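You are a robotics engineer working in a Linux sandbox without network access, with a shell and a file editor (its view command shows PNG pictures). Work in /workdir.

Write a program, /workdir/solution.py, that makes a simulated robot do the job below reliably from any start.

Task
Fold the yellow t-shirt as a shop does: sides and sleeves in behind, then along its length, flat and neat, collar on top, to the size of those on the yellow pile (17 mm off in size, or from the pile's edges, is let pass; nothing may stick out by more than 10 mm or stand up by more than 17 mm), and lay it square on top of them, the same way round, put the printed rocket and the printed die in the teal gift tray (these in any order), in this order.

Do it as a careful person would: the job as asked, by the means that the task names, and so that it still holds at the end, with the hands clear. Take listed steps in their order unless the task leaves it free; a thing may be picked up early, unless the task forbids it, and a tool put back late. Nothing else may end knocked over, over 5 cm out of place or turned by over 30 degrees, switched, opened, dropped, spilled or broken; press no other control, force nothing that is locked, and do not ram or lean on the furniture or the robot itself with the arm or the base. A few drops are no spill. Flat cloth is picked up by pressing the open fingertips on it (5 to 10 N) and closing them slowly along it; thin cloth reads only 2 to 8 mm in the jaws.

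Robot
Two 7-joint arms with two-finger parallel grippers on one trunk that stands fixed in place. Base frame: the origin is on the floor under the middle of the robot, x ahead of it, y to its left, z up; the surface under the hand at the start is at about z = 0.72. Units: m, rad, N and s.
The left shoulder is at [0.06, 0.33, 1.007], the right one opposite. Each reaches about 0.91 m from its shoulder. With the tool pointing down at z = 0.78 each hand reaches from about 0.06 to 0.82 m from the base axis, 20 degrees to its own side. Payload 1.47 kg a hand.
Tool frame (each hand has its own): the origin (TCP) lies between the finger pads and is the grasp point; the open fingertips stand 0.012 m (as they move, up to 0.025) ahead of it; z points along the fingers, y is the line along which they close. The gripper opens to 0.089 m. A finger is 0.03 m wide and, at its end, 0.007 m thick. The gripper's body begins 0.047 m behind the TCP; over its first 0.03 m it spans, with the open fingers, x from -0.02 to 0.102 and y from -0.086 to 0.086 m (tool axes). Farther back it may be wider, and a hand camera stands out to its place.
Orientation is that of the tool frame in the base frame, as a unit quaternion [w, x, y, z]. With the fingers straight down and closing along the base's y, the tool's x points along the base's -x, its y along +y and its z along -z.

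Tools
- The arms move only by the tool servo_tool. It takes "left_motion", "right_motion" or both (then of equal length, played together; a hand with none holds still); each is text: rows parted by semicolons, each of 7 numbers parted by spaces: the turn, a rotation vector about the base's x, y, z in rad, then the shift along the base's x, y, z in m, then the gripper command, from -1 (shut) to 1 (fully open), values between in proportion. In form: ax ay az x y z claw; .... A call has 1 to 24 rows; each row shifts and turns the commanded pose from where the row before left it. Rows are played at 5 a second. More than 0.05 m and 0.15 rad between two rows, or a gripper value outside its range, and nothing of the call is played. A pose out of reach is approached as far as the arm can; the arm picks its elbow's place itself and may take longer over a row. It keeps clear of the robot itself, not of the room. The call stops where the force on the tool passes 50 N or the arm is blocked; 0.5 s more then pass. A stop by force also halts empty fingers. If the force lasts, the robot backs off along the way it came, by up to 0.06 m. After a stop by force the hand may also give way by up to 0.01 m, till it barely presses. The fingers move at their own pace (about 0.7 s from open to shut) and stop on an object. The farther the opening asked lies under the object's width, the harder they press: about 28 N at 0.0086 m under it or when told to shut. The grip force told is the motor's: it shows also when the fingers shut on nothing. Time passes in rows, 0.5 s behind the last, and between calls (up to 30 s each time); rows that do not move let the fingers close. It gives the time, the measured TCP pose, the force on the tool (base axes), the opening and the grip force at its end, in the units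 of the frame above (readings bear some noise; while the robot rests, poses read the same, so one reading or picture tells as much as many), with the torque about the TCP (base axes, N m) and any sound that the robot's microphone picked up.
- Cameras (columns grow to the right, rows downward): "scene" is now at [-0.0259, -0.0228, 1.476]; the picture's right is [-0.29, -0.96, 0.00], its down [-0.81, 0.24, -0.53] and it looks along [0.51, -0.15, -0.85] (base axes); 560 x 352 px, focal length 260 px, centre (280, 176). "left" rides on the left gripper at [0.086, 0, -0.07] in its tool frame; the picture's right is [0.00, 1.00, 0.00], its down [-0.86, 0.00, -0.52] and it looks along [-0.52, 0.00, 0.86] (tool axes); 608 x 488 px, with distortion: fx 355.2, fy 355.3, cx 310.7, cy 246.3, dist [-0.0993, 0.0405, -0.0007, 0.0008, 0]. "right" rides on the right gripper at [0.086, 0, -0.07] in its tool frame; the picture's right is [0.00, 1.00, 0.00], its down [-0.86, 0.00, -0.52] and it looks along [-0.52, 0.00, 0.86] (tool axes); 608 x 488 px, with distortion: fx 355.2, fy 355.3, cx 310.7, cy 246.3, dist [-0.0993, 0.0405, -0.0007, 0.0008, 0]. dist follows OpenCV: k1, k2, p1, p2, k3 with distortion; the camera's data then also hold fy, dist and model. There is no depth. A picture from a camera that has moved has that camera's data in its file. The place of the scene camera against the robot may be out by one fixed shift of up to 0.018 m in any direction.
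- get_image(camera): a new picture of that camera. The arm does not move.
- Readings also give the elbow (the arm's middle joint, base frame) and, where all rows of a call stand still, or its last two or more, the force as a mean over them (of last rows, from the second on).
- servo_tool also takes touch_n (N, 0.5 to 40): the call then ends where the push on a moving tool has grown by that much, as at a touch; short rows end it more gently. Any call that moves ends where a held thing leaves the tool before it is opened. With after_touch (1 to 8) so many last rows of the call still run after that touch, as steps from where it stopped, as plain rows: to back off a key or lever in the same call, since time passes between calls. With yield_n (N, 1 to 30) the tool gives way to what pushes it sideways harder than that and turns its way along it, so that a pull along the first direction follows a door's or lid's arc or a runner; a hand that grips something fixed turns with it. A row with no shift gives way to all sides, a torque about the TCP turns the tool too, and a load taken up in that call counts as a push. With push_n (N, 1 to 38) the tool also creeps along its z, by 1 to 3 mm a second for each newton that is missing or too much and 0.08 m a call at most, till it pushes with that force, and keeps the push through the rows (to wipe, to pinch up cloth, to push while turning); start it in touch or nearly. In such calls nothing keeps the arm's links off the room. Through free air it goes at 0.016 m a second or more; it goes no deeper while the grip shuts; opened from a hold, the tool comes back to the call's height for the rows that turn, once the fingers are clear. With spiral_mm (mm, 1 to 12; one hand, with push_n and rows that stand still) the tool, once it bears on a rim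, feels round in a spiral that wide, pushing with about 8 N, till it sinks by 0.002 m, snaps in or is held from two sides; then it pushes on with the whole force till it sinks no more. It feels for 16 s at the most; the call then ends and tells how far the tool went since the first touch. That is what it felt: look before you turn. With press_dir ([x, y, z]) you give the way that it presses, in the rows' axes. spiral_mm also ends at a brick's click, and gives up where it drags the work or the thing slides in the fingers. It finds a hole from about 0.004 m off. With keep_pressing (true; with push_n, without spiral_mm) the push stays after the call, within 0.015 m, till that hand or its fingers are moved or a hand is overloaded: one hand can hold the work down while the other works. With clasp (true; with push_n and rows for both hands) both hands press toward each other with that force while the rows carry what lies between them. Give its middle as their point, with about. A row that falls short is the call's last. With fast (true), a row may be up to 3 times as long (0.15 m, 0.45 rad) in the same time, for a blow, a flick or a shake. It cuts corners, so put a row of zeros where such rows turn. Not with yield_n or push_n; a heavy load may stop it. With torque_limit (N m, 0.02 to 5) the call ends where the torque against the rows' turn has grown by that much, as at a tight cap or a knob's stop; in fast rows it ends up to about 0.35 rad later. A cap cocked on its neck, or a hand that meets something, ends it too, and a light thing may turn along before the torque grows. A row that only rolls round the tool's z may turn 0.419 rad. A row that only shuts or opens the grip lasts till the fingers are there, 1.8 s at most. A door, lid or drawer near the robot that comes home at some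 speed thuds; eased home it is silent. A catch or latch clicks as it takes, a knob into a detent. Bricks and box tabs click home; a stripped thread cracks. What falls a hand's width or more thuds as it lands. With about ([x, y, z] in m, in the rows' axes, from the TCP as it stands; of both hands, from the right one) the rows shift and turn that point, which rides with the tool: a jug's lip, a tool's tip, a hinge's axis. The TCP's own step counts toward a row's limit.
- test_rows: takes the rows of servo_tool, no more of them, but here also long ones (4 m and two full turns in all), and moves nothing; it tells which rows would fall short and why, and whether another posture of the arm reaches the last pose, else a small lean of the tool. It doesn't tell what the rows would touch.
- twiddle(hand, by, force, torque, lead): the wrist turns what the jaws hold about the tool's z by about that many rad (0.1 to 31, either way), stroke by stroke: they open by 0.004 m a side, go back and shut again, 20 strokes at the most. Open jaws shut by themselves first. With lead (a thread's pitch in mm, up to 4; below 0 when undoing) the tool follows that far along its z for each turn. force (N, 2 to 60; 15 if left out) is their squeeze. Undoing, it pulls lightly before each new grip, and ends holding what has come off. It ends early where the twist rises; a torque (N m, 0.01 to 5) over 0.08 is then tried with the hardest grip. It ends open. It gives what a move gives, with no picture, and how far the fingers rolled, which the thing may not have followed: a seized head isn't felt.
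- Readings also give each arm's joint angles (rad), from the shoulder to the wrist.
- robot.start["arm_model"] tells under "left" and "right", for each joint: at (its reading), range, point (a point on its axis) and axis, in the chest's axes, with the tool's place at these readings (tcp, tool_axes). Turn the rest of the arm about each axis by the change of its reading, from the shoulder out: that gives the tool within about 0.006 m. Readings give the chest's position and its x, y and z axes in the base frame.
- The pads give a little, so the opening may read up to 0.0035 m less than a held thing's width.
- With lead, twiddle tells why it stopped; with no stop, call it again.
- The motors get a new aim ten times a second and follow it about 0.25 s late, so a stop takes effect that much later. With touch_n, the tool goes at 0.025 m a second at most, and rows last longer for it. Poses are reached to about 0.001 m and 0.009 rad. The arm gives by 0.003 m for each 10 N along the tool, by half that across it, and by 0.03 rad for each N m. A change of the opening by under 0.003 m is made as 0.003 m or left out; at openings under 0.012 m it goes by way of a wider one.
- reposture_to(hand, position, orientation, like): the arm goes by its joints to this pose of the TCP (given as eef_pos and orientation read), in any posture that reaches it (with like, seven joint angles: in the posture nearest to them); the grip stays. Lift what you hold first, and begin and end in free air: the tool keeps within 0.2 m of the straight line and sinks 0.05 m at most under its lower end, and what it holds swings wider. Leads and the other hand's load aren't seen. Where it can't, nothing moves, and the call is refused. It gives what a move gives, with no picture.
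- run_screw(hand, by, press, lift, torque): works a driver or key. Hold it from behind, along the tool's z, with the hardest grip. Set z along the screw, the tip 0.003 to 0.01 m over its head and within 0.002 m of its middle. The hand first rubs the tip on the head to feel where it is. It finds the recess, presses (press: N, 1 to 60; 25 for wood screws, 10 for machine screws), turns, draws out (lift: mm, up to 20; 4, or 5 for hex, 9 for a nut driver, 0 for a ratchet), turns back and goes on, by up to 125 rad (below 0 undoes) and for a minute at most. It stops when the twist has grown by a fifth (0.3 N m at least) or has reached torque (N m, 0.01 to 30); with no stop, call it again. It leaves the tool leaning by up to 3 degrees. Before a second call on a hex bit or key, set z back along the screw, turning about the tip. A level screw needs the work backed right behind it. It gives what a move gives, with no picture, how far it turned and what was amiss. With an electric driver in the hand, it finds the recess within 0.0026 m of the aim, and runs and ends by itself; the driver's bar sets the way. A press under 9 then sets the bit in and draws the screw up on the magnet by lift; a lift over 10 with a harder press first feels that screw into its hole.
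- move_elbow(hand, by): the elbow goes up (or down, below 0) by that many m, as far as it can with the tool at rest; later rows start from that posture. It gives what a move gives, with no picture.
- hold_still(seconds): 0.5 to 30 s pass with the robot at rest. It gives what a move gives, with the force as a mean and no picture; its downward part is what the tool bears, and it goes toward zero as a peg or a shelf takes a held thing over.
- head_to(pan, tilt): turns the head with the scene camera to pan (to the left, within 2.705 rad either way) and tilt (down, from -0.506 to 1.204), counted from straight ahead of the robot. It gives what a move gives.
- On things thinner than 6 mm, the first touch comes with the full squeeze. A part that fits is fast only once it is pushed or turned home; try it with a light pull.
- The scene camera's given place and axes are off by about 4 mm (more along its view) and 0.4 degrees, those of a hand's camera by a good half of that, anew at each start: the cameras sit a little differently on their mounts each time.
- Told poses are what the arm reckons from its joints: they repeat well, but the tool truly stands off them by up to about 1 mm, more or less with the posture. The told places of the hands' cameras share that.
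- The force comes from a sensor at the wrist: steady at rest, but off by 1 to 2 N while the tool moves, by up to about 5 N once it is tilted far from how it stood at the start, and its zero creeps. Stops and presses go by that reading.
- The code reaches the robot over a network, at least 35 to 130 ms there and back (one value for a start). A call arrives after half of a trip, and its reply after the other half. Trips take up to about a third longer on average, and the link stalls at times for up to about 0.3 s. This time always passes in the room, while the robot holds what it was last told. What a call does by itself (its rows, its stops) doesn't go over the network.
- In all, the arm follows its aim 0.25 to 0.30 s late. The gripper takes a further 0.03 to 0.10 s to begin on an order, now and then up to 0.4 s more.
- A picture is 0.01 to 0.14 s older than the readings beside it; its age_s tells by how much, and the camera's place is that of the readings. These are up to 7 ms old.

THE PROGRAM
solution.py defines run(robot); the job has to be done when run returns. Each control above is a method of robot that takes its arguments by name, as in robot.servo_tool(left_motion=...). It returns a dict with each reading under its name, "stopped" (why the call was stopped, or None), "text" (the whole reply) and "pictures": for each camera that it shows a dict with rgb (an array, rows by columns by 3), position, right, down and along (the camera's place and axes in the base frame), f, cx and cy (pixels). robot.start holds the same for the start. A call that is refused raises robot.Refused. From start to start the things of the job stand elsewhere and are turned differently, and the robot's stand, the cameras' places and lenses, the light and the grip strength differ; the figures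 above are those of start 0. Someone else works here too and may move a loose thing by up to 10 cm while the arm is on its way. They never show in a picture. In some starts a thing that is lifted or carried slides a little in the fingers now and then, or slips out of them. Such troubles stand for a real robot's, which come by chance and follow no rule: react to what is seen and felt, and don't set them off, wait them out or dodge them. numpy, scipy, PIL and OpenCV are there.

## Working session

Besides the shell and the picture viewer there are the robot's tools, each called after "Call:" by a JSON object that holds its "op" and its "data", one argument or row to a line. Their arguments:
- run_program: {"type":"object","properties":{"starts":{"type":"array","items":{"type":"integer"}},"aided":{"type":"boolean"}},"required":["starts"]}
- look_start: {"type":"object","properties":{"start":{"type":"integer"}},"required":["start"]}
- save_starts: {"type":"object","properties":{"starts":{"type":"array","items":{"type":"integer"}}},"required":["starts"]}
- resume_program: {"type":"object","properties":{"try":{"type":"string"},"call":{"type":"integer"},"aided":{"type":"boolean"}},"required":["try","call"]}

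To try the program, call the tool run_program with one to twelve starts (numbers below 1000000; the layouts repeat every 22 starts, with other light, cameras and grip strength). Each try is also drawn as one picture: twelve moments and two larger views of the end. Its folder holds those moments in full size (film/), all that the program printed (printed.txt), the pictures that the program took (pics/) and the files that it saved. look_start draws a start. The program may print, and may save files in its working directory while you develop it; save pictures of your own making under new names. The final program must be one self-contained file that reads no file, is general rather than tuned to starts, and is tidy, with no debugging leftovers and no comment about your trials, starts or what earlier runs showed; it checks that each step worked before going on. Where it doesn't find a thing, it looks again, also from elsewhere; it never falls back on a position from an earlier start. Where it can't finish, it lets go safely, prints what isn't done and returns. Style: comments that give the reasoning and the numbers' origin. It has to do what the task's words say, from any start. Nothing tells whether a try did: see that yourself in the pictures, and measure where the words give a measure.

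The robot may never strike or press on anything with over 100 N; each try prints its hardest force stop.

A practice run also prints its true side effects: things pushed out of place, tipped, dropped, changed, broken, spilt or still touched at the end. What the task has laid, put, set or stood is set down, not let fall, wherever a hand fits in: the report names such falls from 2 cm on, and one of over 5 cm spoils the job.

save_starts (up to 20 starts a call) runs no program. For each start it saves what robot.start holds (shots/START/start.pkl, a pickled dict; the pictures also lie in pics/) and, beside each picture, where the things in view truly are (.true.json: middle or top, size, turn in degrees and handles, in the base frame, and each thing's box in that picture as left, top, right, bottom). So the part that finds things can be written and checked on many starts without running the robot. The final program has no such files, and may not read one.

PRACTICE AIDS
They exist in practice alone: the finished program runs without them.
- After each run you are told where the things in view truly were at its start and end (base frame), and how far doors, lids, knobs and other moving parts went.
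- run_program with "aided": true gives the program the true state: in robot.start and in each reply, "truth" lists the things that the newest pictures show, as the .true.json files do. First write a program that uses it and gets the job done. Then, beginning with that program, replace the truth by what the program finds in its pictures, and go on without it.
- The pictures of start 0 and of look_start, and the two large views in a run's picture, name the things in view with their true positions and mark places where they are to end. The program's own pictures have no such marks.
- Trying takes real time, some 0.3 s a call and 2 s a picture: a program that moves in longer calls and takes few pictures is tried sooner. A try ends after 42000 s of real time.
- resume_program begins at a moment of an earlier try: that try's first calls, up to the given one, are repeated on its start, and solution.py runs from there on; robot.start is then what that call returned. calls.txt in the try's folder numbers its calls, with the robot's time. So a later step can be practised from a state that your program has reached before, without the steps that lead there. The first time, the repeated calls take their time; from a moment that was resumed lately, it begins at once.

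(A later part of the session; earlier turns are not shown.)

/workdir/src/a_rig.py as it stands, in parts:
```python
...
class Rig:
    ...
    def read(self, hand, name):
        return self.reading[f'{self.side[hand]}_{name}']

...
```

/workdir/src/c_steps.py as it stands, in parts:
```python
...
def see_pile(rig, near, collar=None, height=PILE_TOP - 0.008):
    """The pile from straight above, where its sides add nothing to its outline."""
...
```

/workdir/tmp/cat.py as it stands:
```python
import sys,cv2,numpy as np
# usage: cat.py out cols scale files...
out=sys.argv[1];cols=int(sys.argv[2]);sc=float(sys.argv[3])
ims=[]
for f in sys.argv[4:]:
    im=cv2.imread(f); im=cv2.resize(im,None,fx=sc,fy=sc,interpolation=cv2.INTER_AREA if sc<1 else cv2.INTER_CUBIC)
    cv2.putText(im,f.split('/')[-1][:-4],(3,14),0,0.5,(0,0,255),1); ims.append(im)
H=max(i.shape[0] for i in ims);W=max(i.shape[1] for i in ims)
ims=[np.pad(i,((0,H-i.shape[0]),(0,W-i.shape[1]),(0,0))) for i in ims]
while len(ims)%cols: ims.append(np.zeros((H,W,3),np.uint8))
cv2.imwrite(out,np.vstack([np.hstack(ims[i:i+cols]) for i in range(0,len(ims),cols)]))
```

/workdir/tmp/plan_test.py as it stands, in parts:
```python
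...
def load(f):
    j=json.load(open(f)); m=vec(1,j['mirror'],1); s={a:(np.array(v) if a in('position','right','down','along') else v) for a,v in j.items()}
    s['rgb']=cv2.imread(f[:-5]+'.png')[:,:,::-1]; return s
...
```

```bash
cd /workdir && grep -n -A12 "lay_on_pile.hover" runs/013_start22/log.txt | tail -42 | cut -c1-190; grep -h "^OP3\|^PACKAGE" runs/013_start{18,22,51,19,58,2,26,60,17,25,53}/log.txt | cut -c1-170
```

```text
230:204.3 3517 shirt_onto_pile.onto_pile.lay_on_pile.hover.travel n=12
231-      i [ 0.554  0.02   0.14   1.74   0.167 -0.12 ] F=[-0.1, 0.3, 0.4] o=0.0536 q=0.5 0.3 0.1 1.9 -0.0 0.7 -0.8
232-      o [ 0.581 -0.33   0.14  -4.549  0.126  0.177] F=[-0.7, 0.1, -0.1] o=0.0528 q=-1.1 0.4 1.0 2.1 -0.2 0.7 1.5
233:206.5 3525 shirt_onto_pile.onto_pile.lay_on_pile.hover n=4
234-      i [ 0.556 -0.08   0.067  1.74   0.173 -0.125] F=[-0.2, 0.5, 0.2] o=0.0536 q=0.6 0.6 0.1 1.7 -0.1 0.6 -0.6
235-      o [ 0.581 -0.229  0.065 -4.547  0.121  0.171] F=[-0.4, 0.0, -0.1] o=0.0528 q=-0.7 0.5 0.8 2.1 -0.4 0.6 1.8
236-207.6 3546 shirt_onto_pile.onto_pile.lay_on_pile.pinch n=2
237-      i [ 0.554 -0.082  0.014  1.73   0.175 -0.122] F=[0.0, 0.0, -0.3] o=0.0536 q=0.7 0.7 0.1 1.7 -0.1 0.5 -0.6
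238-      o [ 0.581 -0.23   0.015 -4.544  0.121  0.171] F=[-0.4, 0.1, 0.1] o=0.0528 q=-0.6 0.6 0.7 2.1 -0.5 0.5 1.9
239-208.7 3586 shirt_onto_pile.onto_pile.lay_on_pile.pinch n=2
240-      i [ 0.556 -0.082  0.009  1.732  0.176 -0.124] F=[-0.1, 0.2, 0.3] o=0.0536 q=0.7 0.7 0.1 1.7 -0.1 0.5 -0.6
241-      o [ 0.582 -0.229  0.009 -4.547  0.121  0.173] F=[-0.6, -0.1, 0.3] o=0.0528 q=-0.6 0.6 0.7 2.1 -0.5 0.4 1.9
242-210.5 3685 shirt_onto_pile.onto_pile.lay_on_pile.pinch n=6
243-      i [ 0.582 -0.08   0.009  1.729  0.178 -0.128] F=[-1.4, 0.2, 4.2] o=0.0067 q=0.6 0.8 0.1 1.6 -0.1 0.5 -0.7
244-      o [ 0.608 -0.222  0.008 -4.543  0.126  0.174] F=[-2.4, 0.0, 5.5] o=0.0048 q=-0.5 0.7 0.7 2.0 -0.5 0.5 1.9
245-211.5 3744 shirt_onto_pile.onto_pile.lay_on_pile.pinch n=2
OP3 middle [ 0.467 -0.201] -74.6250029040592 width 0.1849802611261693 taper 0.2457688483640379 len 0.4476304158548565
OP3 outer end [0.31806392454356613, 0.3253733616827474] nominal 0.32543056442595963 sides (0.2940241392448492, 0.48509723534602484) hands 0.3967021532904277
PACKAGE [ 0.437 -0.117] 103.69751262664795 (0.2190294748215625, 0.18773759624798392) fill 0.9243118422946379
PACKAGE [ 0.625 -0.082] 8.92133903503418 (0.21796276748244575, 0.18719434068285315) fill 0.9223839442623478
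OP3 middle [ 0.424 -0.227] -85.50898063349248 width 0.18235877774681375 taper 0.6613622685350214 len 0.447872007165715
OP3 outer end [0.2591351518771404, 0.2661355921455528] nominal 0.2676688974765016 sides (0.30014973547055473, 0.48330531665883725) hands 0.40358862569761145
PACKAGE [ 0.406 -0.135] 94.07723665237427 (0.21660726164419963, 0.19094200235948133) fill 0.9180632351961219
PACKAGE [ 0.657 -0.141] 9.510066032409668 (0.21457760228871336, 0.18969444857447634) fill 0.9224773171695879
OP3 middle [ 0.416 -0.28 ] -85.14420756042337 width 0.1801951776546307 taper -0.4620765166722783 len 0.45413507710690787
OP3 outer end [0.31143140284250953, 0.317782272684649] nominal 0.3214047636303087 sides (0.30213676272500506, 0.4783403058075783) hands 0.39028014542299067
PACKAGE [ 0.413 -0.198] 88.04487609863281 (0.23055494431890405, 0.1877477229103816) fill 0.883158343689465
PACKAGE [ 0.66  -0.128] 20.764617919921875 (0.24072396250924438, 0.1833776805684268) fill 0.8743633598081164
OP3 middle [ 0.44  -0.189] -85.86346359140545 width 0.18393063132355836 taper -1.2353767844854384 len 0.4460347482825955
OP3 outer end [0.23324616863782677, 0.22504942290384317] nominal 0.22678255138365006 sides (0.33289945494218365, 0.5144372628345358) hands 0.4232331773489163
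PACKAGE [ 0.433 -0.1  ] 92.61807656288147 (0.21587158343839882, 0.19257868458610583) fill 0.9297839164300878
PACKAGE [ 0.62  -0.098] -6.109115600585949 (0.21938061345705973, 0.1905197664782668) fill 0.9125451995875842
OP3 middle [ 0.446 -0.186] -83.97939668798797 width 0.1764272704749377 taper 0.6481897813784454 len 0.44860811955605306
OP3 outer end [0.2418340952293095, 0.23297415280694347] nominal 0.24159514285605302 sides (0.3350660953574636, 0.5158944107530313) hands 0.4249693872097079
PACKAGE [ 0.435 -0.103] 94.44703197479248 (0.21695713291760535, 0.18445944493564082) fill 0.9064294039451641
PACKAGE [ 0.643 -0.106] -4.120918273925784 (0.2198606623719549, 0.18384470205815664) fill 0.8907499500025725
OP3 middle [ 0.391 -0.183] -74.40504693160457 width 0.18365578145585662 taper -0.5073198240272067 len 0.45047142679666696
OP3 outer end [0.28176174756213074, 0.2732514485945317] nominal 0.30433447260764185 sides (0.23114684895898308, 0.41852920094928375) hands 0.3265762222002878
PACKAGE [ 0.364 -0.096] 106.09221649169922 (0.21878788204147534, 0.1910035905681607) fill 0.9144037615566368
PACKAGE [ 0.59  -0.046] 1.4411723613739011 (0.22028479473058027, 0.18478938079364937) fill 0.9033119880918967
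OP3 middle [ 0.382 -0.297] -74.7604016179055 width 0.18206272721795969 taper 0.2647188408376187 len 0.446037106065259
OP3 outer end [0.38202034757285935, 0.37817270299796735] nominal 0.4181957802644009 sides (0.1833017328356104, 0.3694503379627511) hands 0.2898596774770425
PACKAGE [ 0.344 -0.213] 106.97718048095703 (0.22701016961071702, 0.19308142934217326) fill 0.8696097770620906
PACKAGE [ 0.665 -0.194] -6.014671325683577 (0.226761317672023, 0.18704262802467203) fill 0.8862088070082977
OP3 middle [ 0.402 -0.189] -79.69040201007402 width 0.18251991074563526 taper 0.0697810173344504 len 0.4472704193111904
OP3 outer end [0.25416435286515177, 0.24570607713184972] nominal 0.2818114162729645 sides (0.2548921221384896, 0.444216361304877) hands 0.36015465040365324
PACKAGE [ 0.375 -0.099] 101.98308944702148 (0.22807523136779162, 0.19777054725530765) fill 0.8624835684177513
OP3 middle [ 0.387 -0.294] -75.06703791125064 width 0.18666989771610457 taper 0.2770804650054925 len 0.4397942031310896
OP3 outer end [0.37683214953729094, 0.37185352710100217] nominal 0.4155030127765207 sides (0.18984577252854165, 0.38705999264239205) hands 0.2986774910503674
PACKAGE [ 0.357 -0.204] 104.19200992584229 (0.21647501840271768, 0.18932837223905605) fill 0.9254517894125895
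PACKAGE [ 0.611 -0.156] 24.210641860961918 (0.21314722916212742, 0.18684894164574573) fill 0.9156962422312973
OP3 middle [ 0.398 -0.19 ] -74.46243848130382 width 0.18125697930156304 taper 0.6111503129760515 len 0.4516888538728815
OP3 outer end [0.2848307631711188, 0.28577498805882423] nominal 0.3158348075759545 sides (0.22788265321852375, 0.4184318214928482) hands 0.3313091198315894
PACKAGE [ 0.38  -0.099] 107.35552406311035 (0.21432288124074284, 0.22721037511794046) fill 0.800928512312392
PACKAGE [ 0.611 -0.032] 11.442690849304201 (0.21303011350941337, 0.2281063714606213) fill 0.7989096563511409
OP3 middle [ 0.385 -0.306] -74.82860302645935 width 0.1835312750759747 taper -0.8749315149152421 len 0.4423175161259749
OP3 outer end [0.3842460020987273, 0.38208690765626663] nominal 0.4285186428149905 sides (0.18979248239691224, 0.37416717251690246) hands 0.2923568066329842
PACKAGE [ 0.352 -0.214] 103.54582023620605 (0.21346026386285186, 0.1916002280846034) fill 0.8853142336891907
PACKAGE [ 0.667 -0.207] -0.3219909667968962 (0.22415989314728113, 0.1848854194130775) fill 0.8985268917850786
```

```bash
cd /workdir && cat > tmp/pf.py <<'EOF'
import sys,re
run=sys.argv[1]
for s in sys.argv[2].split(','):
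    L=open(f'/workdir/runs/{run}_start{s}/log.txt').read().split('\n')
    print('==',s)
    seq=[]
    for i,l in enumerate(L):
        m=re.match(r'\s*([\d.]+)\s+(\d+) (\S+) n=(\d+)',l)
        if m and m.group(3).endswith('pinch'):
            w=m.group(3).split('.')
            step=[x for x in w if x in('take_fold_line','turn_over','fold_second_side','fold_in_length','swing_round','lay_on_pile')][-1]
            v=[]
            for k in L[i+1:i+3]:
                mm=re.match(r'\s+([io]) \[(.*?)\] F=\[(.*?)\] o=([\d.e-]+)',k)
                if mm: v.append((float(mm.group(2).split()[2]),float(mm.group(3).split(',')[2]),float(mm.group(4))))
                else: break
            seq.append((step,v))
    for j,(step,v) in enumerate(seq):
        if j and v[0][2]<0.012 and seq[j-1][1][0][2]>0.02 and step in sys.argv[3]:
            p=seq[j-1][1]
            print('   %-16s'%step,' | '.join('h%2.0f F%4.1f -> h%2.0f F%4.1f o%.1f'%(1000*a[0],a[1],1000*b[0],b[1],1000*b[2]) for a,b in zip(p,v)))
EOF
python3 tmp/pf.py 013 18,22,51,19,58,2,26,60,17,25,53 fold_second_side,fold_in_length,swing_round,lay_on_pile
```

```text
== 18
   fold_second_side h 2 F 5.1 -> h 2 F 5.2 o2.8 | h 2 F 3.6 -> h 2 F 6.8 o2.8
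   fold_in_length   h 6 F 5.5 -> h 4 F 4.4 o4.1 | h 6 F 4.2 -> h 5 F 5.6 o3.6
   swing_round      h 9 F 0.4 -> h 8 F 3.6 o6.4
   lay_on_pile      h10 F 3.5 -> h 8 F 4.3 o7.1 | h10 F 0.7 -> h13 F 1.9 o7.6
== 22
   fold_second_side h 3 F 5.2 -> h 3 F 5.5 o3.2 | h 2 F 4.7 -> h 2 F 6.0 o2.9
   fold_in_length   h 7 F 4.6 -> h 6 F 5.0 o3.6 | h 6 F 4.2 -> h 5 F 4.9 o4.3
   swing_round      h 9 F-0.5 -> h 9 F 3.2 o5.6
   lay_on_pile      h 9 F 0.3 -> h 9 F 4.2 o6.7 | h 9 F 0.3 -> h 8 F 5.5 o4.8
== 51
   fold_second_side h 3 F 4.6 -> h 3 F 7.2 o2.7 | h 2 F 4.4 -> h 2 F 5.8 o2.7
   fold_in_length   h 6 F 4.5 -> h 5 F 4.0 o3.6 | h 6 F 4.3 -> h 6 F 4.1 o3.9
   swing_round      h 9 F 0.2 -> h10 F 2.8 o4.5
   lay_on_pile      h14 F 0.8 -> h15 F 1.5 o2.7 | h14 F 2.5 -> h14 F 1.3 o2.1
   lay_on_pile      h14 F 1.7 -> h16 F 0.8 o0.0 | h14 F 2.4 -> h16 F 0.9 o1.5
   lay_on_pile      h14 F 0.7 -> h18 F 0.4 o0.0 | h14 F 0.6 -> h19 F 0.5 o0.0
== 19
   fold_second_side h 2 F 4.5 -> h 3 F 5.2 o2.7 | h 3 F 3.6 -> h 3 F 5.6 o2.4
   fold_in_length   h 6 F 5.2 -> h 4 F 4.9 o3.7 | h 6 F 3.8 -> h 7 F 4.9 o4.4
   swing_round      h 8 F-0.1 -> h 6 F 2.6 o4.4
   lay_on_pile      h10 F 3.3 -> h10 F 2.4 o6.5 | h10 F 1.5 -> h 9 F 5.7 o7.1
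== 58
   fold_second_side h 2 F 4.7 -> h 2 F 6.1 o3.2 | h 2 F 3.9 -> h 2 F 6.2 o2.7
   fold_in_length   h 6 F 3.5 -> h 5 F 3.5 o3.6 | h 6 F 4.1 -> h 5 F 5.2 o4.1
   swing_round      h 9 F-0.4 -> h 7 F 5.4 o4.8
   lay_on_pile      h15 F 0.7 -> h16 F 0.9 o0.0 | h15 F 0.2 -> h16 F 1.4 o4.8
   lay_on_pile      h14 F 0.8 -> h18 F 1.3 o2.0 | h14 F 0.5 -> h18 F 0.8 o4.1
   lay_on_pile      h14 F 1.0 -> h20 F 0.7 o2.7 | h14 F 0.2 -> h18 F 0.8 o2.4
== 2
   fold_second_side h 2 F 4.7 -> h 2 F 7.2 o2.9 | h 3 F 3.9 -> h 3 F 5.8 o2.9
   fold_in_length   h 6 F 2.7 -> h 5 F 6.1 o4.4 | h 6 F 4.0 -> h 5 F 4.5 o5.2
   swing_round      h 9 F 0.0 -> h 7 F 4.3 o4.7
== 26
   fold_second_side h 4 F 4.5 -> h 3 F 6.0 o2.5 | h 2 F 4.7 -> h 3 F 5.6 o2.9
   fold_in_length   h 6 F 2.1 -> h 7 F 5.7 o4.4 | h 6 F 2.1 -> h 6 F 5.8 o4.7
   swing_round      h 8 F 0.0 -> h 7 F 5.3 o4.7
   lay_on_pile      h 9 F 0.2 -> h10 F 5.2 o3.6 | h 9 F 0.0 -> h10 F 5.7 o4.4
== 60
   fold_second_side h 3 F 3.6 -> h 2 F 6.5 o2.4 | h 2 F 4.2 -> h 2 F 6.6 o2.7
   fold_in_length   h 7 F 0.9 -> h 6 F 4.2 o3.6 | h 6 F 3.1 -> h 6 F 6.9 o4.4
   swing_round      h 9 F 0.2 -> h 9 F 4.6 o4.4
   swing_round      h 9 F-0.2 -> h 9 F 4.5 o4.0
   swing_round      h 9 F 0.1 -> h10 F 3.4 o4.0
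== 17
   fold_second_side h 4 F 4.0 -> h 3 F 5.8 o2.4 | h 2 F 5.6 -> h 3 F 6.5 o2.9
   fold_in_length   h 7 F 2.5 -> h 5 F 4.1 o6.7 | h 6 F 3.0 -> h 7 F 5.7 o4.5
   swing_round      h 9 F 0.6 -> h 9 F 3.9 o4.8
   lay_on_pile      h10 F 2.2 -> h13 F 5.0 o6.1 | h10 F 2.5 -> h12 F 3.4 o4.8
== 25
   fold_second_side h 2 F 5.6 -> h 3 F 5.5 o2.4 | h 2 F 4.9 -> h 3 F 5.9 o2.7
   fold_in_length   h 6 F 1.0 -> h 5 F 4.1 o3.2 | h 6 F 2.7 -> h 6 F 6.4 o4.3
   swing_round      h10 F 2.5 -> h 9 F 3.1 o10.0
   lay_on_pile      h11 F 0.1 -> h11 F 4.4 o4.3 | h10 F 0.2 -> h 6 F 3.5 o2.4
   lay_on_pile      h10 F 0.4 -> h12 F 3.9 o3.5 | h10 F 0.3 -> h 7 F 2.0 o3.5
== 53
   fold_second_side h 3 F 4.1 -> h 3 F 5.6 o2.9 | h 3 F 5.0 -> h 3 F 6.3 o2.9
   fold_in_length   h 6 F 2.4 -> h 5 F 5.4 o4.9 | h 6 F 1.8 -> h 7 F 6.3 o4.9
   swing_round      h 9 F 0.4 -> h 6 F 4.6 o5.5
   lay_on_pile      h14 F 1.9 -> h12 F 1.2 o5.2 | h14 F 0.3 -> h19 F 1.1 o4.9
```

```bash
cd /workdir; python3 tmp/ov.py tmp/a.png 013 2,26,60,17,25,53,18,22,51,33,19,58 fold_in_length:0 0.25 400 3
```

```text
(no output)
```

View /workdir/tmp/a.png

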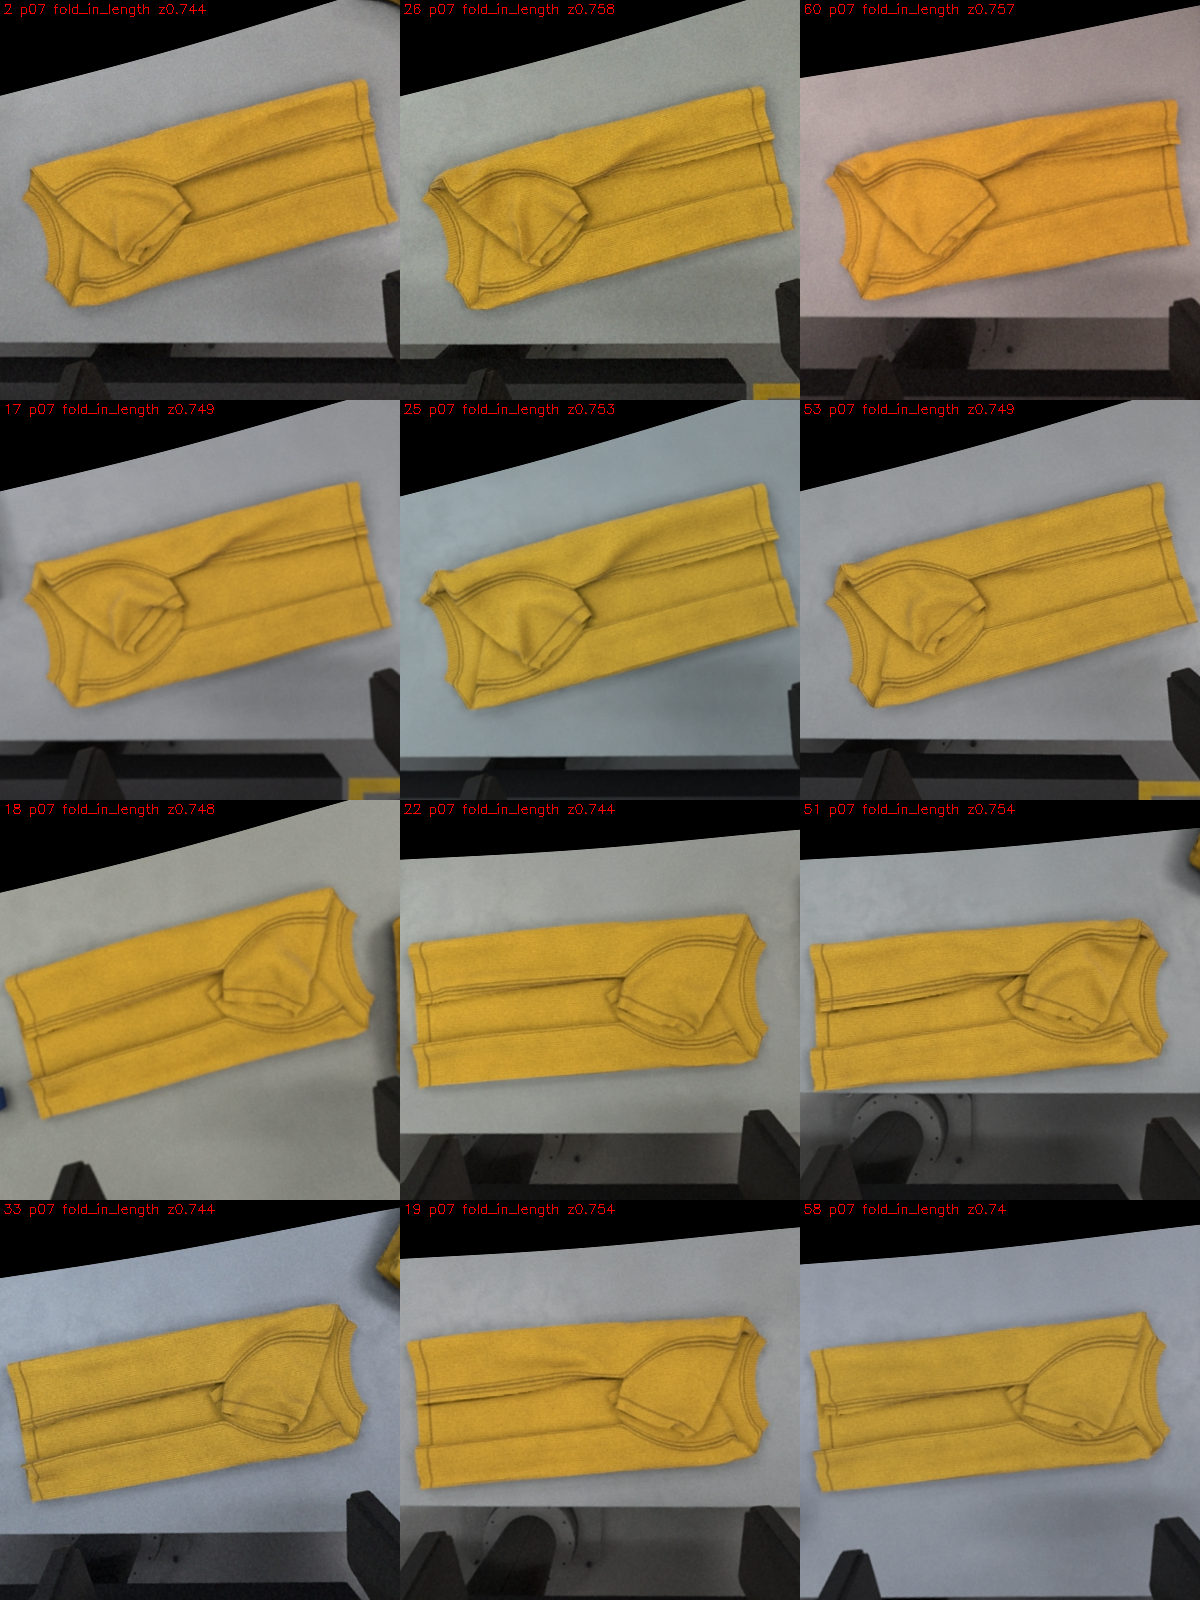

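```bash
cd /workdir && for r in 011 013; do grep -H "^OP2" runs/${r}_start*/log.txt | python3 -c "
import sys,re
for l in sys.stdin:
    n=re.findall(r'\] (0\.\d+)',l); print(l[5:17],[round(float(x),3) for x in n],end='; ')
"; echo; done; diff <(sed -n '/^def take_fold_line/,/^def fit_side/p' tmp/c_steps_r011.py) <(sed -n '/^def take_fold_line/,/^def fit_side/p' src/c_steps.py) | head -90; grep -n "^P = " -A2 tmp/c_steps_r011.py
```

```text
011_start17/ [0.235, 0.335]; 011_start18/ [0.255, 0.34]; 011_start2/l [0.238, 0.34]; 011_start22/ [0.247, 0.333]; 011_start25/ [0.249, 0.341]; 011_start26/ [0.244, 0.34]; 011_start41/ [0.244, 0.326]; 011_start51/ [0.249, 0.329]; 011_start53/ [0.243, 0.333]; 011_start58/ [0.253, 0.34]; 011_start60/ [0.227, 0.334]; 
013_start17/ [0.254, 0.343]; 013_start18/ [0.265, 0.344]; 013_start19/ [0.269, 0.347]; 013_start2/l [0.25, 0.351]; 013_start22/ [0.262, 0.345]; 013_start25/ [0.259, 0.35]; 013_start26/ [0.256, 0.349]; 013_start33/ [0.261, 0.346]; 013_start51/ [0.271, 0.336]; 013_start53/ [0.255, 0.342]; 013_start58/ [0.265, 0.341]; 013_start60/ [0.243, 0.345]; 
16,20c16
<     grips = {hand: grip(hand, point) for hand, point in points.items()}
<     if strain(OUTER, points[OUTER]) < 0.02 and points[INNER][1] > -0.135:
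<         hover(rig, grips)
<         pinch(rig, grips)
<         return
---
>     near = {INNER: grip(INNER, points[INNER])}
22,23c18,19
<     hover(rig, {INNER: grips[INNER]})
<     pinch(rig, {INNER: grips[INNER]})
---
>     hover(rig, near)
>     pinch(rig, near)
25c21
<     while strain(OUTER, points[OUTER] + draw) > 0 and (points[INNER] + draw)[0] > 0.30:
---
>     while strain(OUTER, points[OUTER] + draw) > 0.01 and (points[INNER] + draw)[0] > 0.30:
28c24
<     lean = vec(0, -np.clip((-0.08 - points[INNER][1]) * 4, 0, 0.6))
---
>     lean = vec(0, -np.clip((-0.04 - points[INNER][1]) * 4, 0, 0.6))
47c43
<     middle, along, crowding = plan_place(shape, layout.obstacles(), not shirt.collar_far)
---
>     middle, along, crowding = plan_place(shape, layout.obstacles(), layout.edge, not shirt.collar_far)
7:P = dict(line=0.095, d2=0.022, t2=0.1, rel2=0.3, d3=0.022, t3=0.1, drag3=0.14, h3=0.17, rel3=0.0, short3=0.009,
8-         d4=0.03, t4=0.3, rel4=0.0, ahead4=0.012, run4=0.01, back='push', pat=0, in3=0.019, in4=0.014)
9-
```

```bash
cd /workdir && python3 tmp/cat.py tmp/a.png 4 0.6 $(for s in 2 26 60 17 25 53; do ls runs/013_start$s/p0[89]*.png; done)
```

```text
(no output)
```

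View /workdir/tmp/a.png

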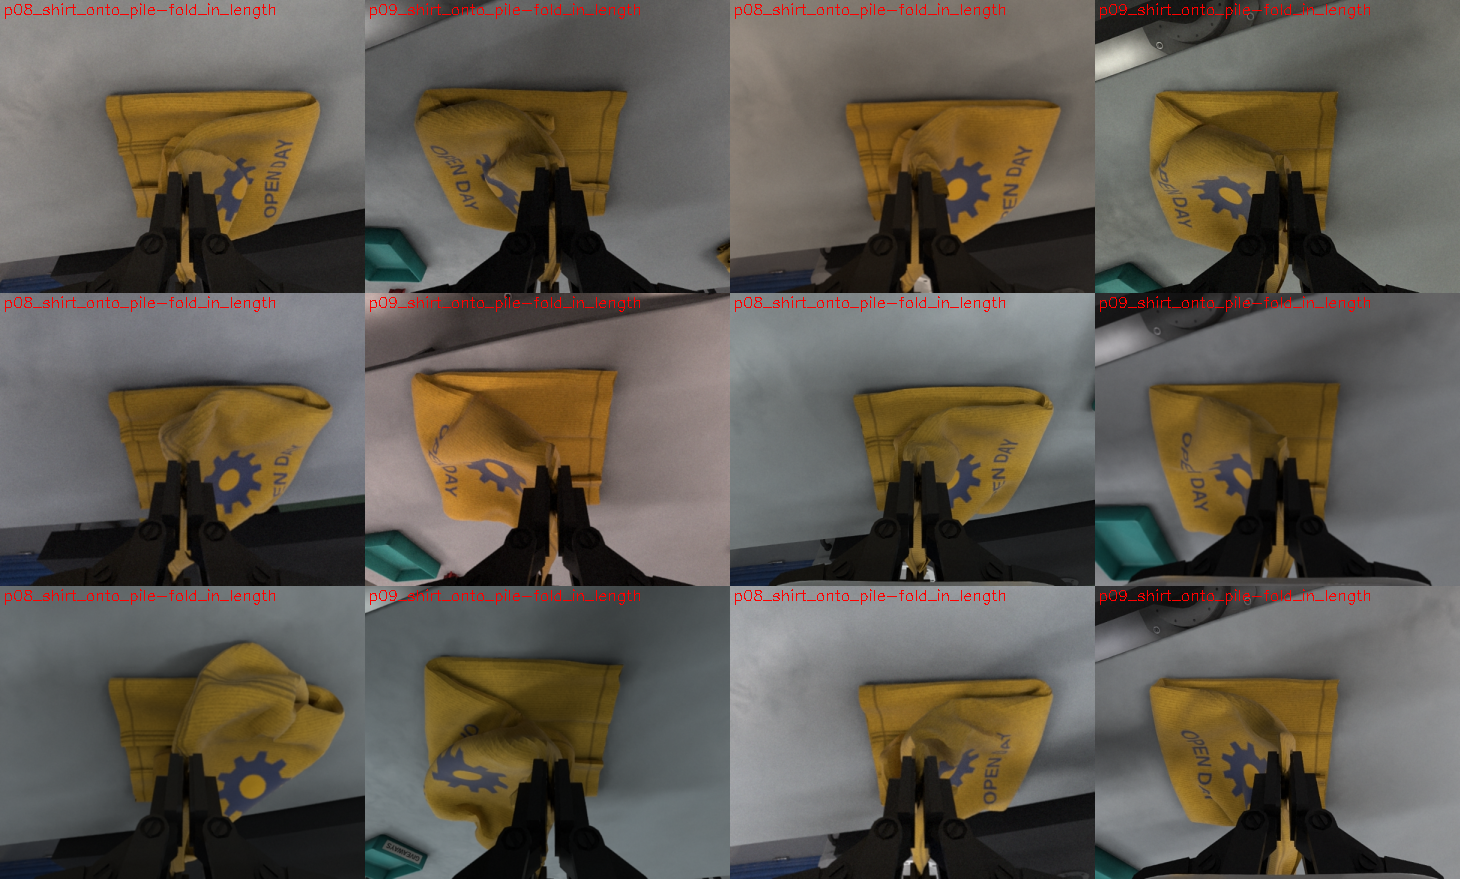

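```bash
cd /workdir && python3 tmp/cat.py tmp/a.png 3 0.85 $(for s in 19 17; do ls runs/013_start$s/p*lay_on_pile.png runs/013_start$s/p*side_view.png; done)
```

```text
(no output)
```

View /workdir/tmp/a.png

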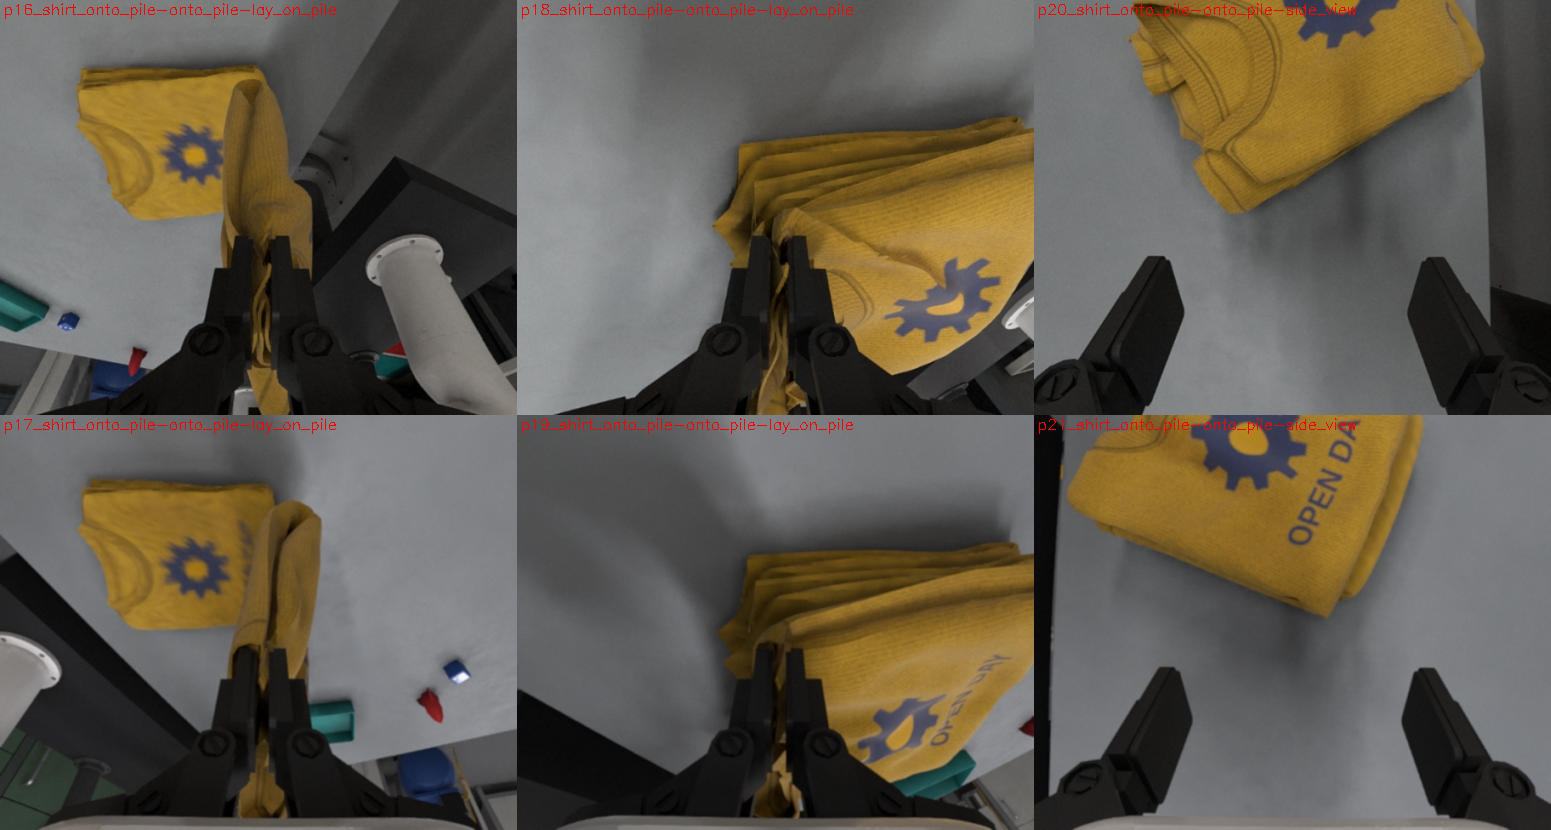

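```bash
cd /workdir && python3 - <<'EOF'
import json,glob
for s in (19,17):
    f=sorted(glob.glob(f'runs/013_start{s}/p*onto_pile-see_pile.json'))[-1]
    for t in json.load(open(f))['truth']:
        if 'shirt' in t['name']: print(s,t)
EOF
grep -h "^PILE\|^TOP\|^PUSHES\|   off\|^SWING" runs/013_start19/log.txt runs/013_start2/log.txt runs/013_start53/log.txt | cut -c1-150
```

```text
19 {'name': 'yellow t-shirt', 'centre': [0.463, -0.376, 0.774], 'corners': [[0.343, -0.339, 0.773], [0.433, -0.498, 0.77], [0.603, -0.383, 0.755], [0.515, -0.243, 0.744]], 'top_z': 0.802, 'own_corners': [[0.543, -0.28, 0.76], [0.579, -0.347, 0.768], [0.456, -0.327, 0.775], [0.476, -0.418, 0.779]], 'lies_open': 0.26, 'neck': [0.548, -0.339, 0.774]}
19 {'name': 'folded yellow t-shirt', 'centre': [0.448, -0.381, 0.751], 'size': [0.189, 0.229, 0.021], 'yaw': -60.0, 'tilt': 0, 'foot_top_z': [0.741, 0.762]}
19 {'name': 'folded yellow t-shirt', 'centre': [0.46, -0.385, 0.73], 'size': [0.189, 0.229, 0.021], 'yaw': -64.0, 'tilt': 0, 'foot_top_z': [0.718, 0.742]}
17 {'name': 'yellow t-shirt', 'centre': [0.39, 0.371, 0.773], 'corners': [[0.516, 0.416, 0.772], [0.329, 0.492, 0.78], [0.258, 0.326, 0.776], [0.447, 0.242, 0.765]], 'top_z': 0.795, 'own_corners': [[0.294, 0.371, 0.77], [0.324, 0.436, 0.774], [0.363, 0.436, 0.771], [0.368, 0.405, 0.767]], 'lies_open': 0.29, 'neck': [0.292, 0.418, 0.756]}
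17 {'name': 'folded yellow t-shirt', 'centre': [0.403, 0.373, 0.751], 'size': [0.189, 0.229, 0.021], 'yaw': 68.0, 'tilt': 0, 'foot_top_z': [0.741, 0.762]}
17 {'name': 'folded yellow t-shirt', 'centre': [0.4, 0.374, 0.73], 'size': [0.189, 0.229, 0.021], 'yaw': 67.0, 'tilt': 0, 'foot_top_z': [0.718, 0.742]}
PILE [ 0.641 -0.671] 6.837675094604492 0.21995631710002883 0.1808747231157669 print -0.016962983074173103 0.0033715455137700336
SWING [68.     0.     0.03   0.     0.024  0.049] hitch [ 0.705 -0.11 ] STATION [ 0.449 -0.375] 25.000000000000004
PUSHES 0.262 [(1, 0.22, 9), (2, 0.107, 4), (1, 0.122, 5)]
PILE [ 0.589 -0.455] 18.233884811401367 0.22106471376337927 0.18542132193567673 print -0.017058783197250526 0.0007323659457593036
   off [-0.009  0.   ] 2.5119512394521313
PUSHES 0.051 [(2, 0.098, 3), (1, 0.122, 4)]
PILE [ 0.496 -0.487] 19.315244674682617 0.22043100250389863 0.1850237019079597 print -0.016826126973845362 0.0009216697011416905
   off [-0.001  0.   ] -1.9217770473162836
PUSHES 0.026 [(1, 0.12, 6)]
PILE [ 0.448 -0.378] 27.977125167846676 0.22118169845262106 0.18319452783822066 print -0.017017884215607848 2.968030873955223e-05
   off [-0.003 -0.002] 3.0980786719875866
TOP [ 0.448 -0.378] [0. 0.]
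PILE [ 0.462 -0.373] 28.477767944335938 0.23861749681034083 0.19117022009509782 print -0.02663687141030764 -0.0031804871266999106
PUSHES 0.081 [(3, 0.3, -15), (0, 0.087, -4), (3, 0.027, -1)]
PILE [ 0.56  -0.655] 13.448517799377441 0.23720570708137118 0.19151834547521618 print -0.026901711929271724 -0.002896382867912876
   off [0.008 0.005] 0.7981833857269008
PUSHES 0.045 [(0, 0.078, -5), (3, 0.031, -2)]
PILE [ 0.646 -0.64 ] 8.42186450958252 0.2375260630538878 0.19104502655401334 print -0.026605235447115027 -0.0025372772371576612
   off [ 0.009 -0.   ] -0.3087251492651388
PUSHES 0.272 [(1, 0.3, -1), (2, 0.004, 0), (3, 0.33, -1)]
PILE [ 0.608 -0.34 ] 4.911091327667236 0.23759868411802404 0.1885925830898305 print -0.0273626162255848 -0.00330784345361226
   off [0.005 0.003] -2.761189713708685
PUSHES 0.037 [(3, 0.333, 2)]
PILE [ 0.639 -0.648] 2.12349796295166 0.2363369824816357 0.21241411181731495 print -0.027829210716121967 -0.013623938051040773
   off [-0.003  0.023] -4.707436238356112
PUSHES 0.021 [(3, 0.023, 5)]
PILE [ 0.648 -0.702] 11.66770648956299 0.23491792888231006 0.21605730971304027 print -0.02664301189622768 -0.010093518149025775
   off [ 0.007 -0.031] 4.834673804591186
PUSHES 0.538 [(1, 0.12, -3), (3, 0.088, -2)]
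PILE [ 0.626 -0.588] 9.178137779235842 0.23683507779074464 0.18918943791997223 print -0.02773028423080822 -0.0032450445901281147
   off [-0.001 -0.004] 0.2625744084945242
PUSHES 0.044 [(3, 0.085, -2), (0, 0.003, 0)]
PILE [ 0.634 -0.667] 4.501076698303222 0.23685412725893162 0.18993596417430225 print -0.028009076192489435 -0.0029924982468119794
   off [-0.004  0.004] -2.4267480254164413
PUSHES 0.041 [(0, 0.007, 1), (3, 0.004, 1)]
PILE [ 0.645 -0.668] 5.227170467376708 0.23760368248802832 0.1897225615543151 print -0.0275438655408494 -0.0029970498687953264
   off [ 0.004 -0.001] -0.7433730980461283
PILE [ 0.714 -0.477] 151.62185287475586 0.22181970038540644 0.18318151801217386 print -0.017165363990390772 -0.0023854292371069804
SWING [60.     0.     0.03   0.     0.022  0.047] hitch [ 0.681 -0.048] STATION [ 0.44 -0.33] -155.0
PUSHES 0.666 [(0, 0.246, 37), (3, 0.109, 17)]
PILE [ 0.67  -0.678] -166.67523193359378 0.21538554752169686 0.17930325026594984 print -0.016807407534423585 -0.0012002441844707048
SWING [68.     0.     0.15   0.     0.027  0.021] hitch [ 0.759 -0.211] STATION [ 0.4  -0.36] -155.0
PUSHES 0.611 [(3, 0.24, 5), (0, 0.153, 3), (3, 0.153, 3)]
PILE [ 0.608 -0.446] -165.15985584259033 0.21590299744080138 0.18106427185951451 print -0.016537709118578412 -0.0032123389520463887
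   off [0.004 0.001] -3.6239224607085774
PUSHES 0.055 [(0, 0.16, 5), (3, 0.145, 5)]
PILE [ 0.466 -0.482] -165.49934768676758 0.22078149538787234 0.1789001065695323 print -0.013808591066367028 -0.0021660638374475655
   off [0.01  0.012] -5.657266620626427
PUSHES 0.048 [(0, 0.019, 1), (3, 0.136, 9)]
PILE [ 0.433 -0.493] -165.04748821258548 0.22285159125850212 0.17828554795063872 print -0.013563345131122532 -0.0033914175706135927
   off [-0.014 -0.006] -0.8634263199119271
PUSHES 0.048 [(2, 0.015, 1), (3, 0.138, 9)]
PILE [ 0.451 -0.491] -165.78331756591797 0.21641671604416843 0.17815225409150537 print -0.016510271919986854 -0.003475157559622144
   off [ 0.003 -0.002] -1.7514683000446192
PUSHES 0.047 [(0, 0.004, 0), (3, 0.14, 11)]
PILE [ 0.451 -0.491] -165.02665805816653 0.21575951391857834 0.17862252878178708 print -0.016408966913329583 -0.0026726864194751222
   off [0.004 0.001] 0.4800099131396211
PUSHES 0.047 [(0, 0.003, 0), (3, 0.14, 10)]
PILE [ 0.45  -0.491] -164.7417869567871 0.21625484050290286 0.17918426766350715 print -0.01639669160971885 -0.002463913934328183
   off [0.002 0.   ] 0.060786471792616564
PUSHES 0.027 [(3, 0.14, 10)]
PILE [ 0.407 -0.365] -157.22431755065918 0.21576199056146106 0.1785136193515346 print -0.016382673757438494 -0.002444650635891139
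   off [ 0.005 -0.005] -2.015935128818352
TOP [ 0.406 -0.362] [-0.001  0.002]
PILE [ 0.451 -0.336] -157.80312347412112 0.36557850975800954 0.20062609783101837 print 0.05908403074868109 0.002049633461913454
PUSHES 0.086 [(1, 0.3, -5), (2, 0.147, -3), (1, 0.075, -1)]
PILE [ 0.556 -0.618] -155.9550704956055 0.3726166039316658 0.20151305561525967 print 0.05454751556205969 -0.002414847169157727
   off [0.046 0.028] 6.7013641028518
PUSHES 0.05 [(2, 0.093, -5), (1, 0.098, -5)]
```

```bash
cd /workdir && tail -42 runs/013_start33/log.txt | cut -c1-200 | head -30; echo; tail -42 runs/013_start2/log.txt | cut -c1-200 | head -32
```

```text
      o [ 0.339 -0.168  0.11   0.176  0.1    0.005] F=[0.0, -0.3, -0.4] o=0.004 q=3.1 0.5 -2.4 2.8 0.4 0.7 -3.1
PIC p08_shirt_onto_pile-fold_in_length ('yellow t', [0.392, -0.124, 0.744], None, 0.848)
PIC p09_shirt_onto_pile-fold_in_length ('yellow t', [0.392, -0.124, 0.744], None, 0.848)
OP3 outer end [0.3180724500029068, 0.31883971710739867] nominal 0.32632724016317816 sides (0.2708494173168359, 0.4480877874409417) hands 0.3704692462567767
106.1 2637 shirt_onto_pile.fold_in_length.carry n=5
      i [ 0.472 -0.162  0.09   3.326 -0.095  0.011] F=[-0.4, -0.3, 0.1] o=0.0036 q=0.8 0.8 0.0 1.3 0.0 1.2 1.0
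      o [ 0.339 -0.167  0.11   0.176  0.1    0.003] F=[0.2, -0.4, 0.0] o=0.004 q=3.1 0.5 -2.4 2.8 0.4 0.7 -3.1 
   TEXT ['right hand out of reach, approached as far as the arm can: row 1 (row 1: joint 1, 7 at its end (1 is at the shoulder); short by 0.028 m and 0.052 rad)']
107.4 2690 shirt_onto_pile.fold_in_length.carry n=5
      i [ 0.472 -0.17   0.079  3.32  -0.092  0.038] F=[0.0, -0.3, -0.1] o=0.0036 q=0.8 0.9 0.1 1.2 -0.0 1.2 1.1
      o [ 0.34  -0.171  0.103  0.166  0.094  0.008] F=[-0.3, 0.2, -0.6] o=0.004 q=3.0 0.5 -2.4 2.8 0.4 0.7 -3.1 
   TEXT ['right hand out of reach, approached as far as the arm can: row 1 (row 1: joint 1, 7 at its end (1 is at the shoulder); short by 0.019 m and 0.052 rad)']
108.3 2740 shirt_onto_pile.fold_in_length.carry n=5
      i [ 0.472 -0.18   0.07   3.32  -0.091  0.056] F=[-0.5, 0.0, 0.1] o=0.0036 q=0.8 0.9 0.1 1.1 -0.1 1.2 1.1
      o [ 0.34  -0.174  0.099  0.166  0.085  0.011] F=[-0.4, -0.3, -0.3] o=0.004 q=3.0 0.4 -2.4 2.8 0.4 0.7 -3.1 
   TEXT ['right hand out of reach, approached as far as the arm can: row 1 (row 1: joint 1, 7 at its end (1 is at the shoulder); short by 0.021 m and 0.052 rad)']
109.2 2795 shirt_onto_pile.fold_in_length.carry n=5
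      i [ 0.472 -0.188  0.062  3.324 -0.073  0.056] F=[-0.3, -0.2, 0.1] o=0.0036 q=0.8 0.9 0.1 1.1 -0.1 1.2 1.1
      o [ 0.341 -0.176  0.096  0.166  0.077  0.014] F=[0.1, 0.1, -0.7] o=0.004 q=3.1 0.4 -2.5 2.8 0.4 0.6 -3.1 
   TEXT ['right hand out of reach, approached as far as the arm can: row 1 (row 1: joint 1, 7 at its end (1 is at the shoulder); short by 0.019 m and 0.052 rad)']
110.2 2848 shirt_onto_pile.fold_in_length.carry n=4
      i [ 0.474 -0.198  0.053  3.322 -0.057  0.055] F=[-0.4, -0.2, -0.2] o=0.0036 q=0.8 1.0 0.1 1.0 -0.1 1.2 1.1
      o [ 0.342 -0.177  0.093  0.156  0.069  0.017] F=[0.0, -0.6, -0.4] o=0.004 q=3.0 0.4 -2.5 2.8 0.4 0.6 -3.1 
   TEXT ['right hand out of reach, approached as far as the arm can: row 1 (row 1: joint 1, 7 at its end (1 is at the shoulder); short by 0.024 m and 0.07 rad)']
Traceback (most recent call last):
  File "solution.py", line 1251, in run
    layout = shirt_onto_pile(rig)
  File "solution.py", line 1220, in shirt_onto_pile
    place = attempt(fold_in_length, rig, *place, collar_inner)
  File "solution.py", line 1207, in attempt

      o [ 0.716 -0.048  0.037 -4.717 -0.003  0.068] F=[-0.4, 0.1, -0.4] o=0.0247 q=0.4 1.1 -0.1 0.9 0.1 1.1 1.9
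132.1 3226 shirt_onto_pile.onto_pile.swing_round.let_go.rise n=3
      o [ 0.716 -0.048  0.13  -4.717  0.028  0.085] F=[-0.2, -0.1, 0.4] o=0.0247 q=0.4 1.0 -0.1 0.9 0.1 1.3 1.9
137.2 3241 shirt_onto_pile.onto_pile.see_package.look.travel n=18
      i [ 0.46   0.33   0.219  3.136 -0.    -0.004] F=[0.0, 0.3, 0.1] o=0.0247 q=0.6 -0.3 -0.6 2.3 -0.2 1.1 0.1
      o [ 0.564 -0.068  0.241 -2.653  0.353  0.183] F=[-0.3, -0.1, -0.2] o=0.0889 q=0.3 0.0 0.2 2.1 -0.0 0.6 0.0
PIC p12_shirt_onto_pile-onto_pile-see_package ('yellow t', [0.595, 0.044, 0.734], None, 0.763)
PACKAGE [ 0.59  -0.046] 1.4411723613739011 (0.22028479473058027, 0.18478938079364937) fill 0.9033119880918967
PUSHES 0.666 [(0, 0.246, 37), (3, 0.109, 17)]
142.0 3257 shirt_onto_pile.onto_pile.slide_pile.travel n=14
      o [ 0.868 -0.56   0.129 -3.636  0.524 -0.262] F=[-0.1, -0.1, 0.0] o=0.0889 q=-0.2 1.1 -0.2 0.9 0.0 0.6 0.3
148.2 3273 shirt_onto_pile.onto_pile.slide_pile n=5
      o [ 0.866 -0.56   0.009 -3.634  0.439 -0.233] F=[-0.1, 0.0, -0.2] o=0.0889 q=-0.2 1.5 -0.2 0.4 0.0 0.8 0.3 
   TEXT ['left hand out of reach, approached as far as the arm can: row 5 (row 5: the arm is stretched; short by 0.009 m and 0.0 rad)']
149.0 3275 shirt_onto_pile.onto_pile.slide_pile n=1
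      o [ 0.866 -0.559  0.007 -3.634  0.439 -0.233] F=[0.1, 0.0, 0.3] o=0.0889 q=-0.2 1.5 -0.2 0.4 0.0 0.8 0.3 
   TEXT ['left hand out of reach, approached as far as the arm can: row 1 (row 1: the arm is stretched; short by 0.007 m and 0.0 rad)']
153.5 3301 shirt_onto_pile.onto_pile.slide_pile n=19
      o [ 0.607 -0.413  0.011 -2.993 -0.145 -0.021] F=[-6.4, 1.1, 11.5] o=0.0892 q=-0.2 0.7 0.0 1.7 -0.1 0.9 -0.2
154.4 3305 shirt_onto_pile.onto_pile.slide_pile n=1
      o [ 0.615 -0.413  0.011 -2.993 -0.143 -0.019] F=[-9.6, 0.3, 19.7] o=0.0897 q=-0.2 0.7 0.0 1.7 -0.1 0.9 -0.2
155.2 3309 shirt_onto_pile.onto_pile.slide_pile n=1
      o [ 0.615 -0.413  0.011 -2.993 -0.141 -0.017] F=[-7.5, -0.5, 19.9] o=0.0897 q=-0.2 0.7 0.1 1.7 -0.1 0.9 -0.2
156.1 3313 shirt_onto_pile.onto_pile.slide_pile n=1
      o [ 0.615 -0.413  0.011 -2.993 -0.149 -0.019] F=[-6.4, -0.9, 21.0] o=0.0897 q=-0.2 0.7 0.0 1.7 -0.1 0.9 -0.2
157.0 3318 shirt_onto_pile.onto_pile.slide_pile n=1
      o [ 0.615 -0.413  0.011 -2.993 -0.145 -0.019] F=[-1.6, -1.2, 18.7] o=0.0897 q=-0.2 0.7 0.0 1.7 -0.1 0.9 -0.2
Traceback (most recent call last):
  File "solution.py", line 1251, in run
    layout = shirt_onto_pile(rig)
  File "solution.py", line 1221, in shirt_onto_pile
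    return onto_pile(rig, layout, *place)
```

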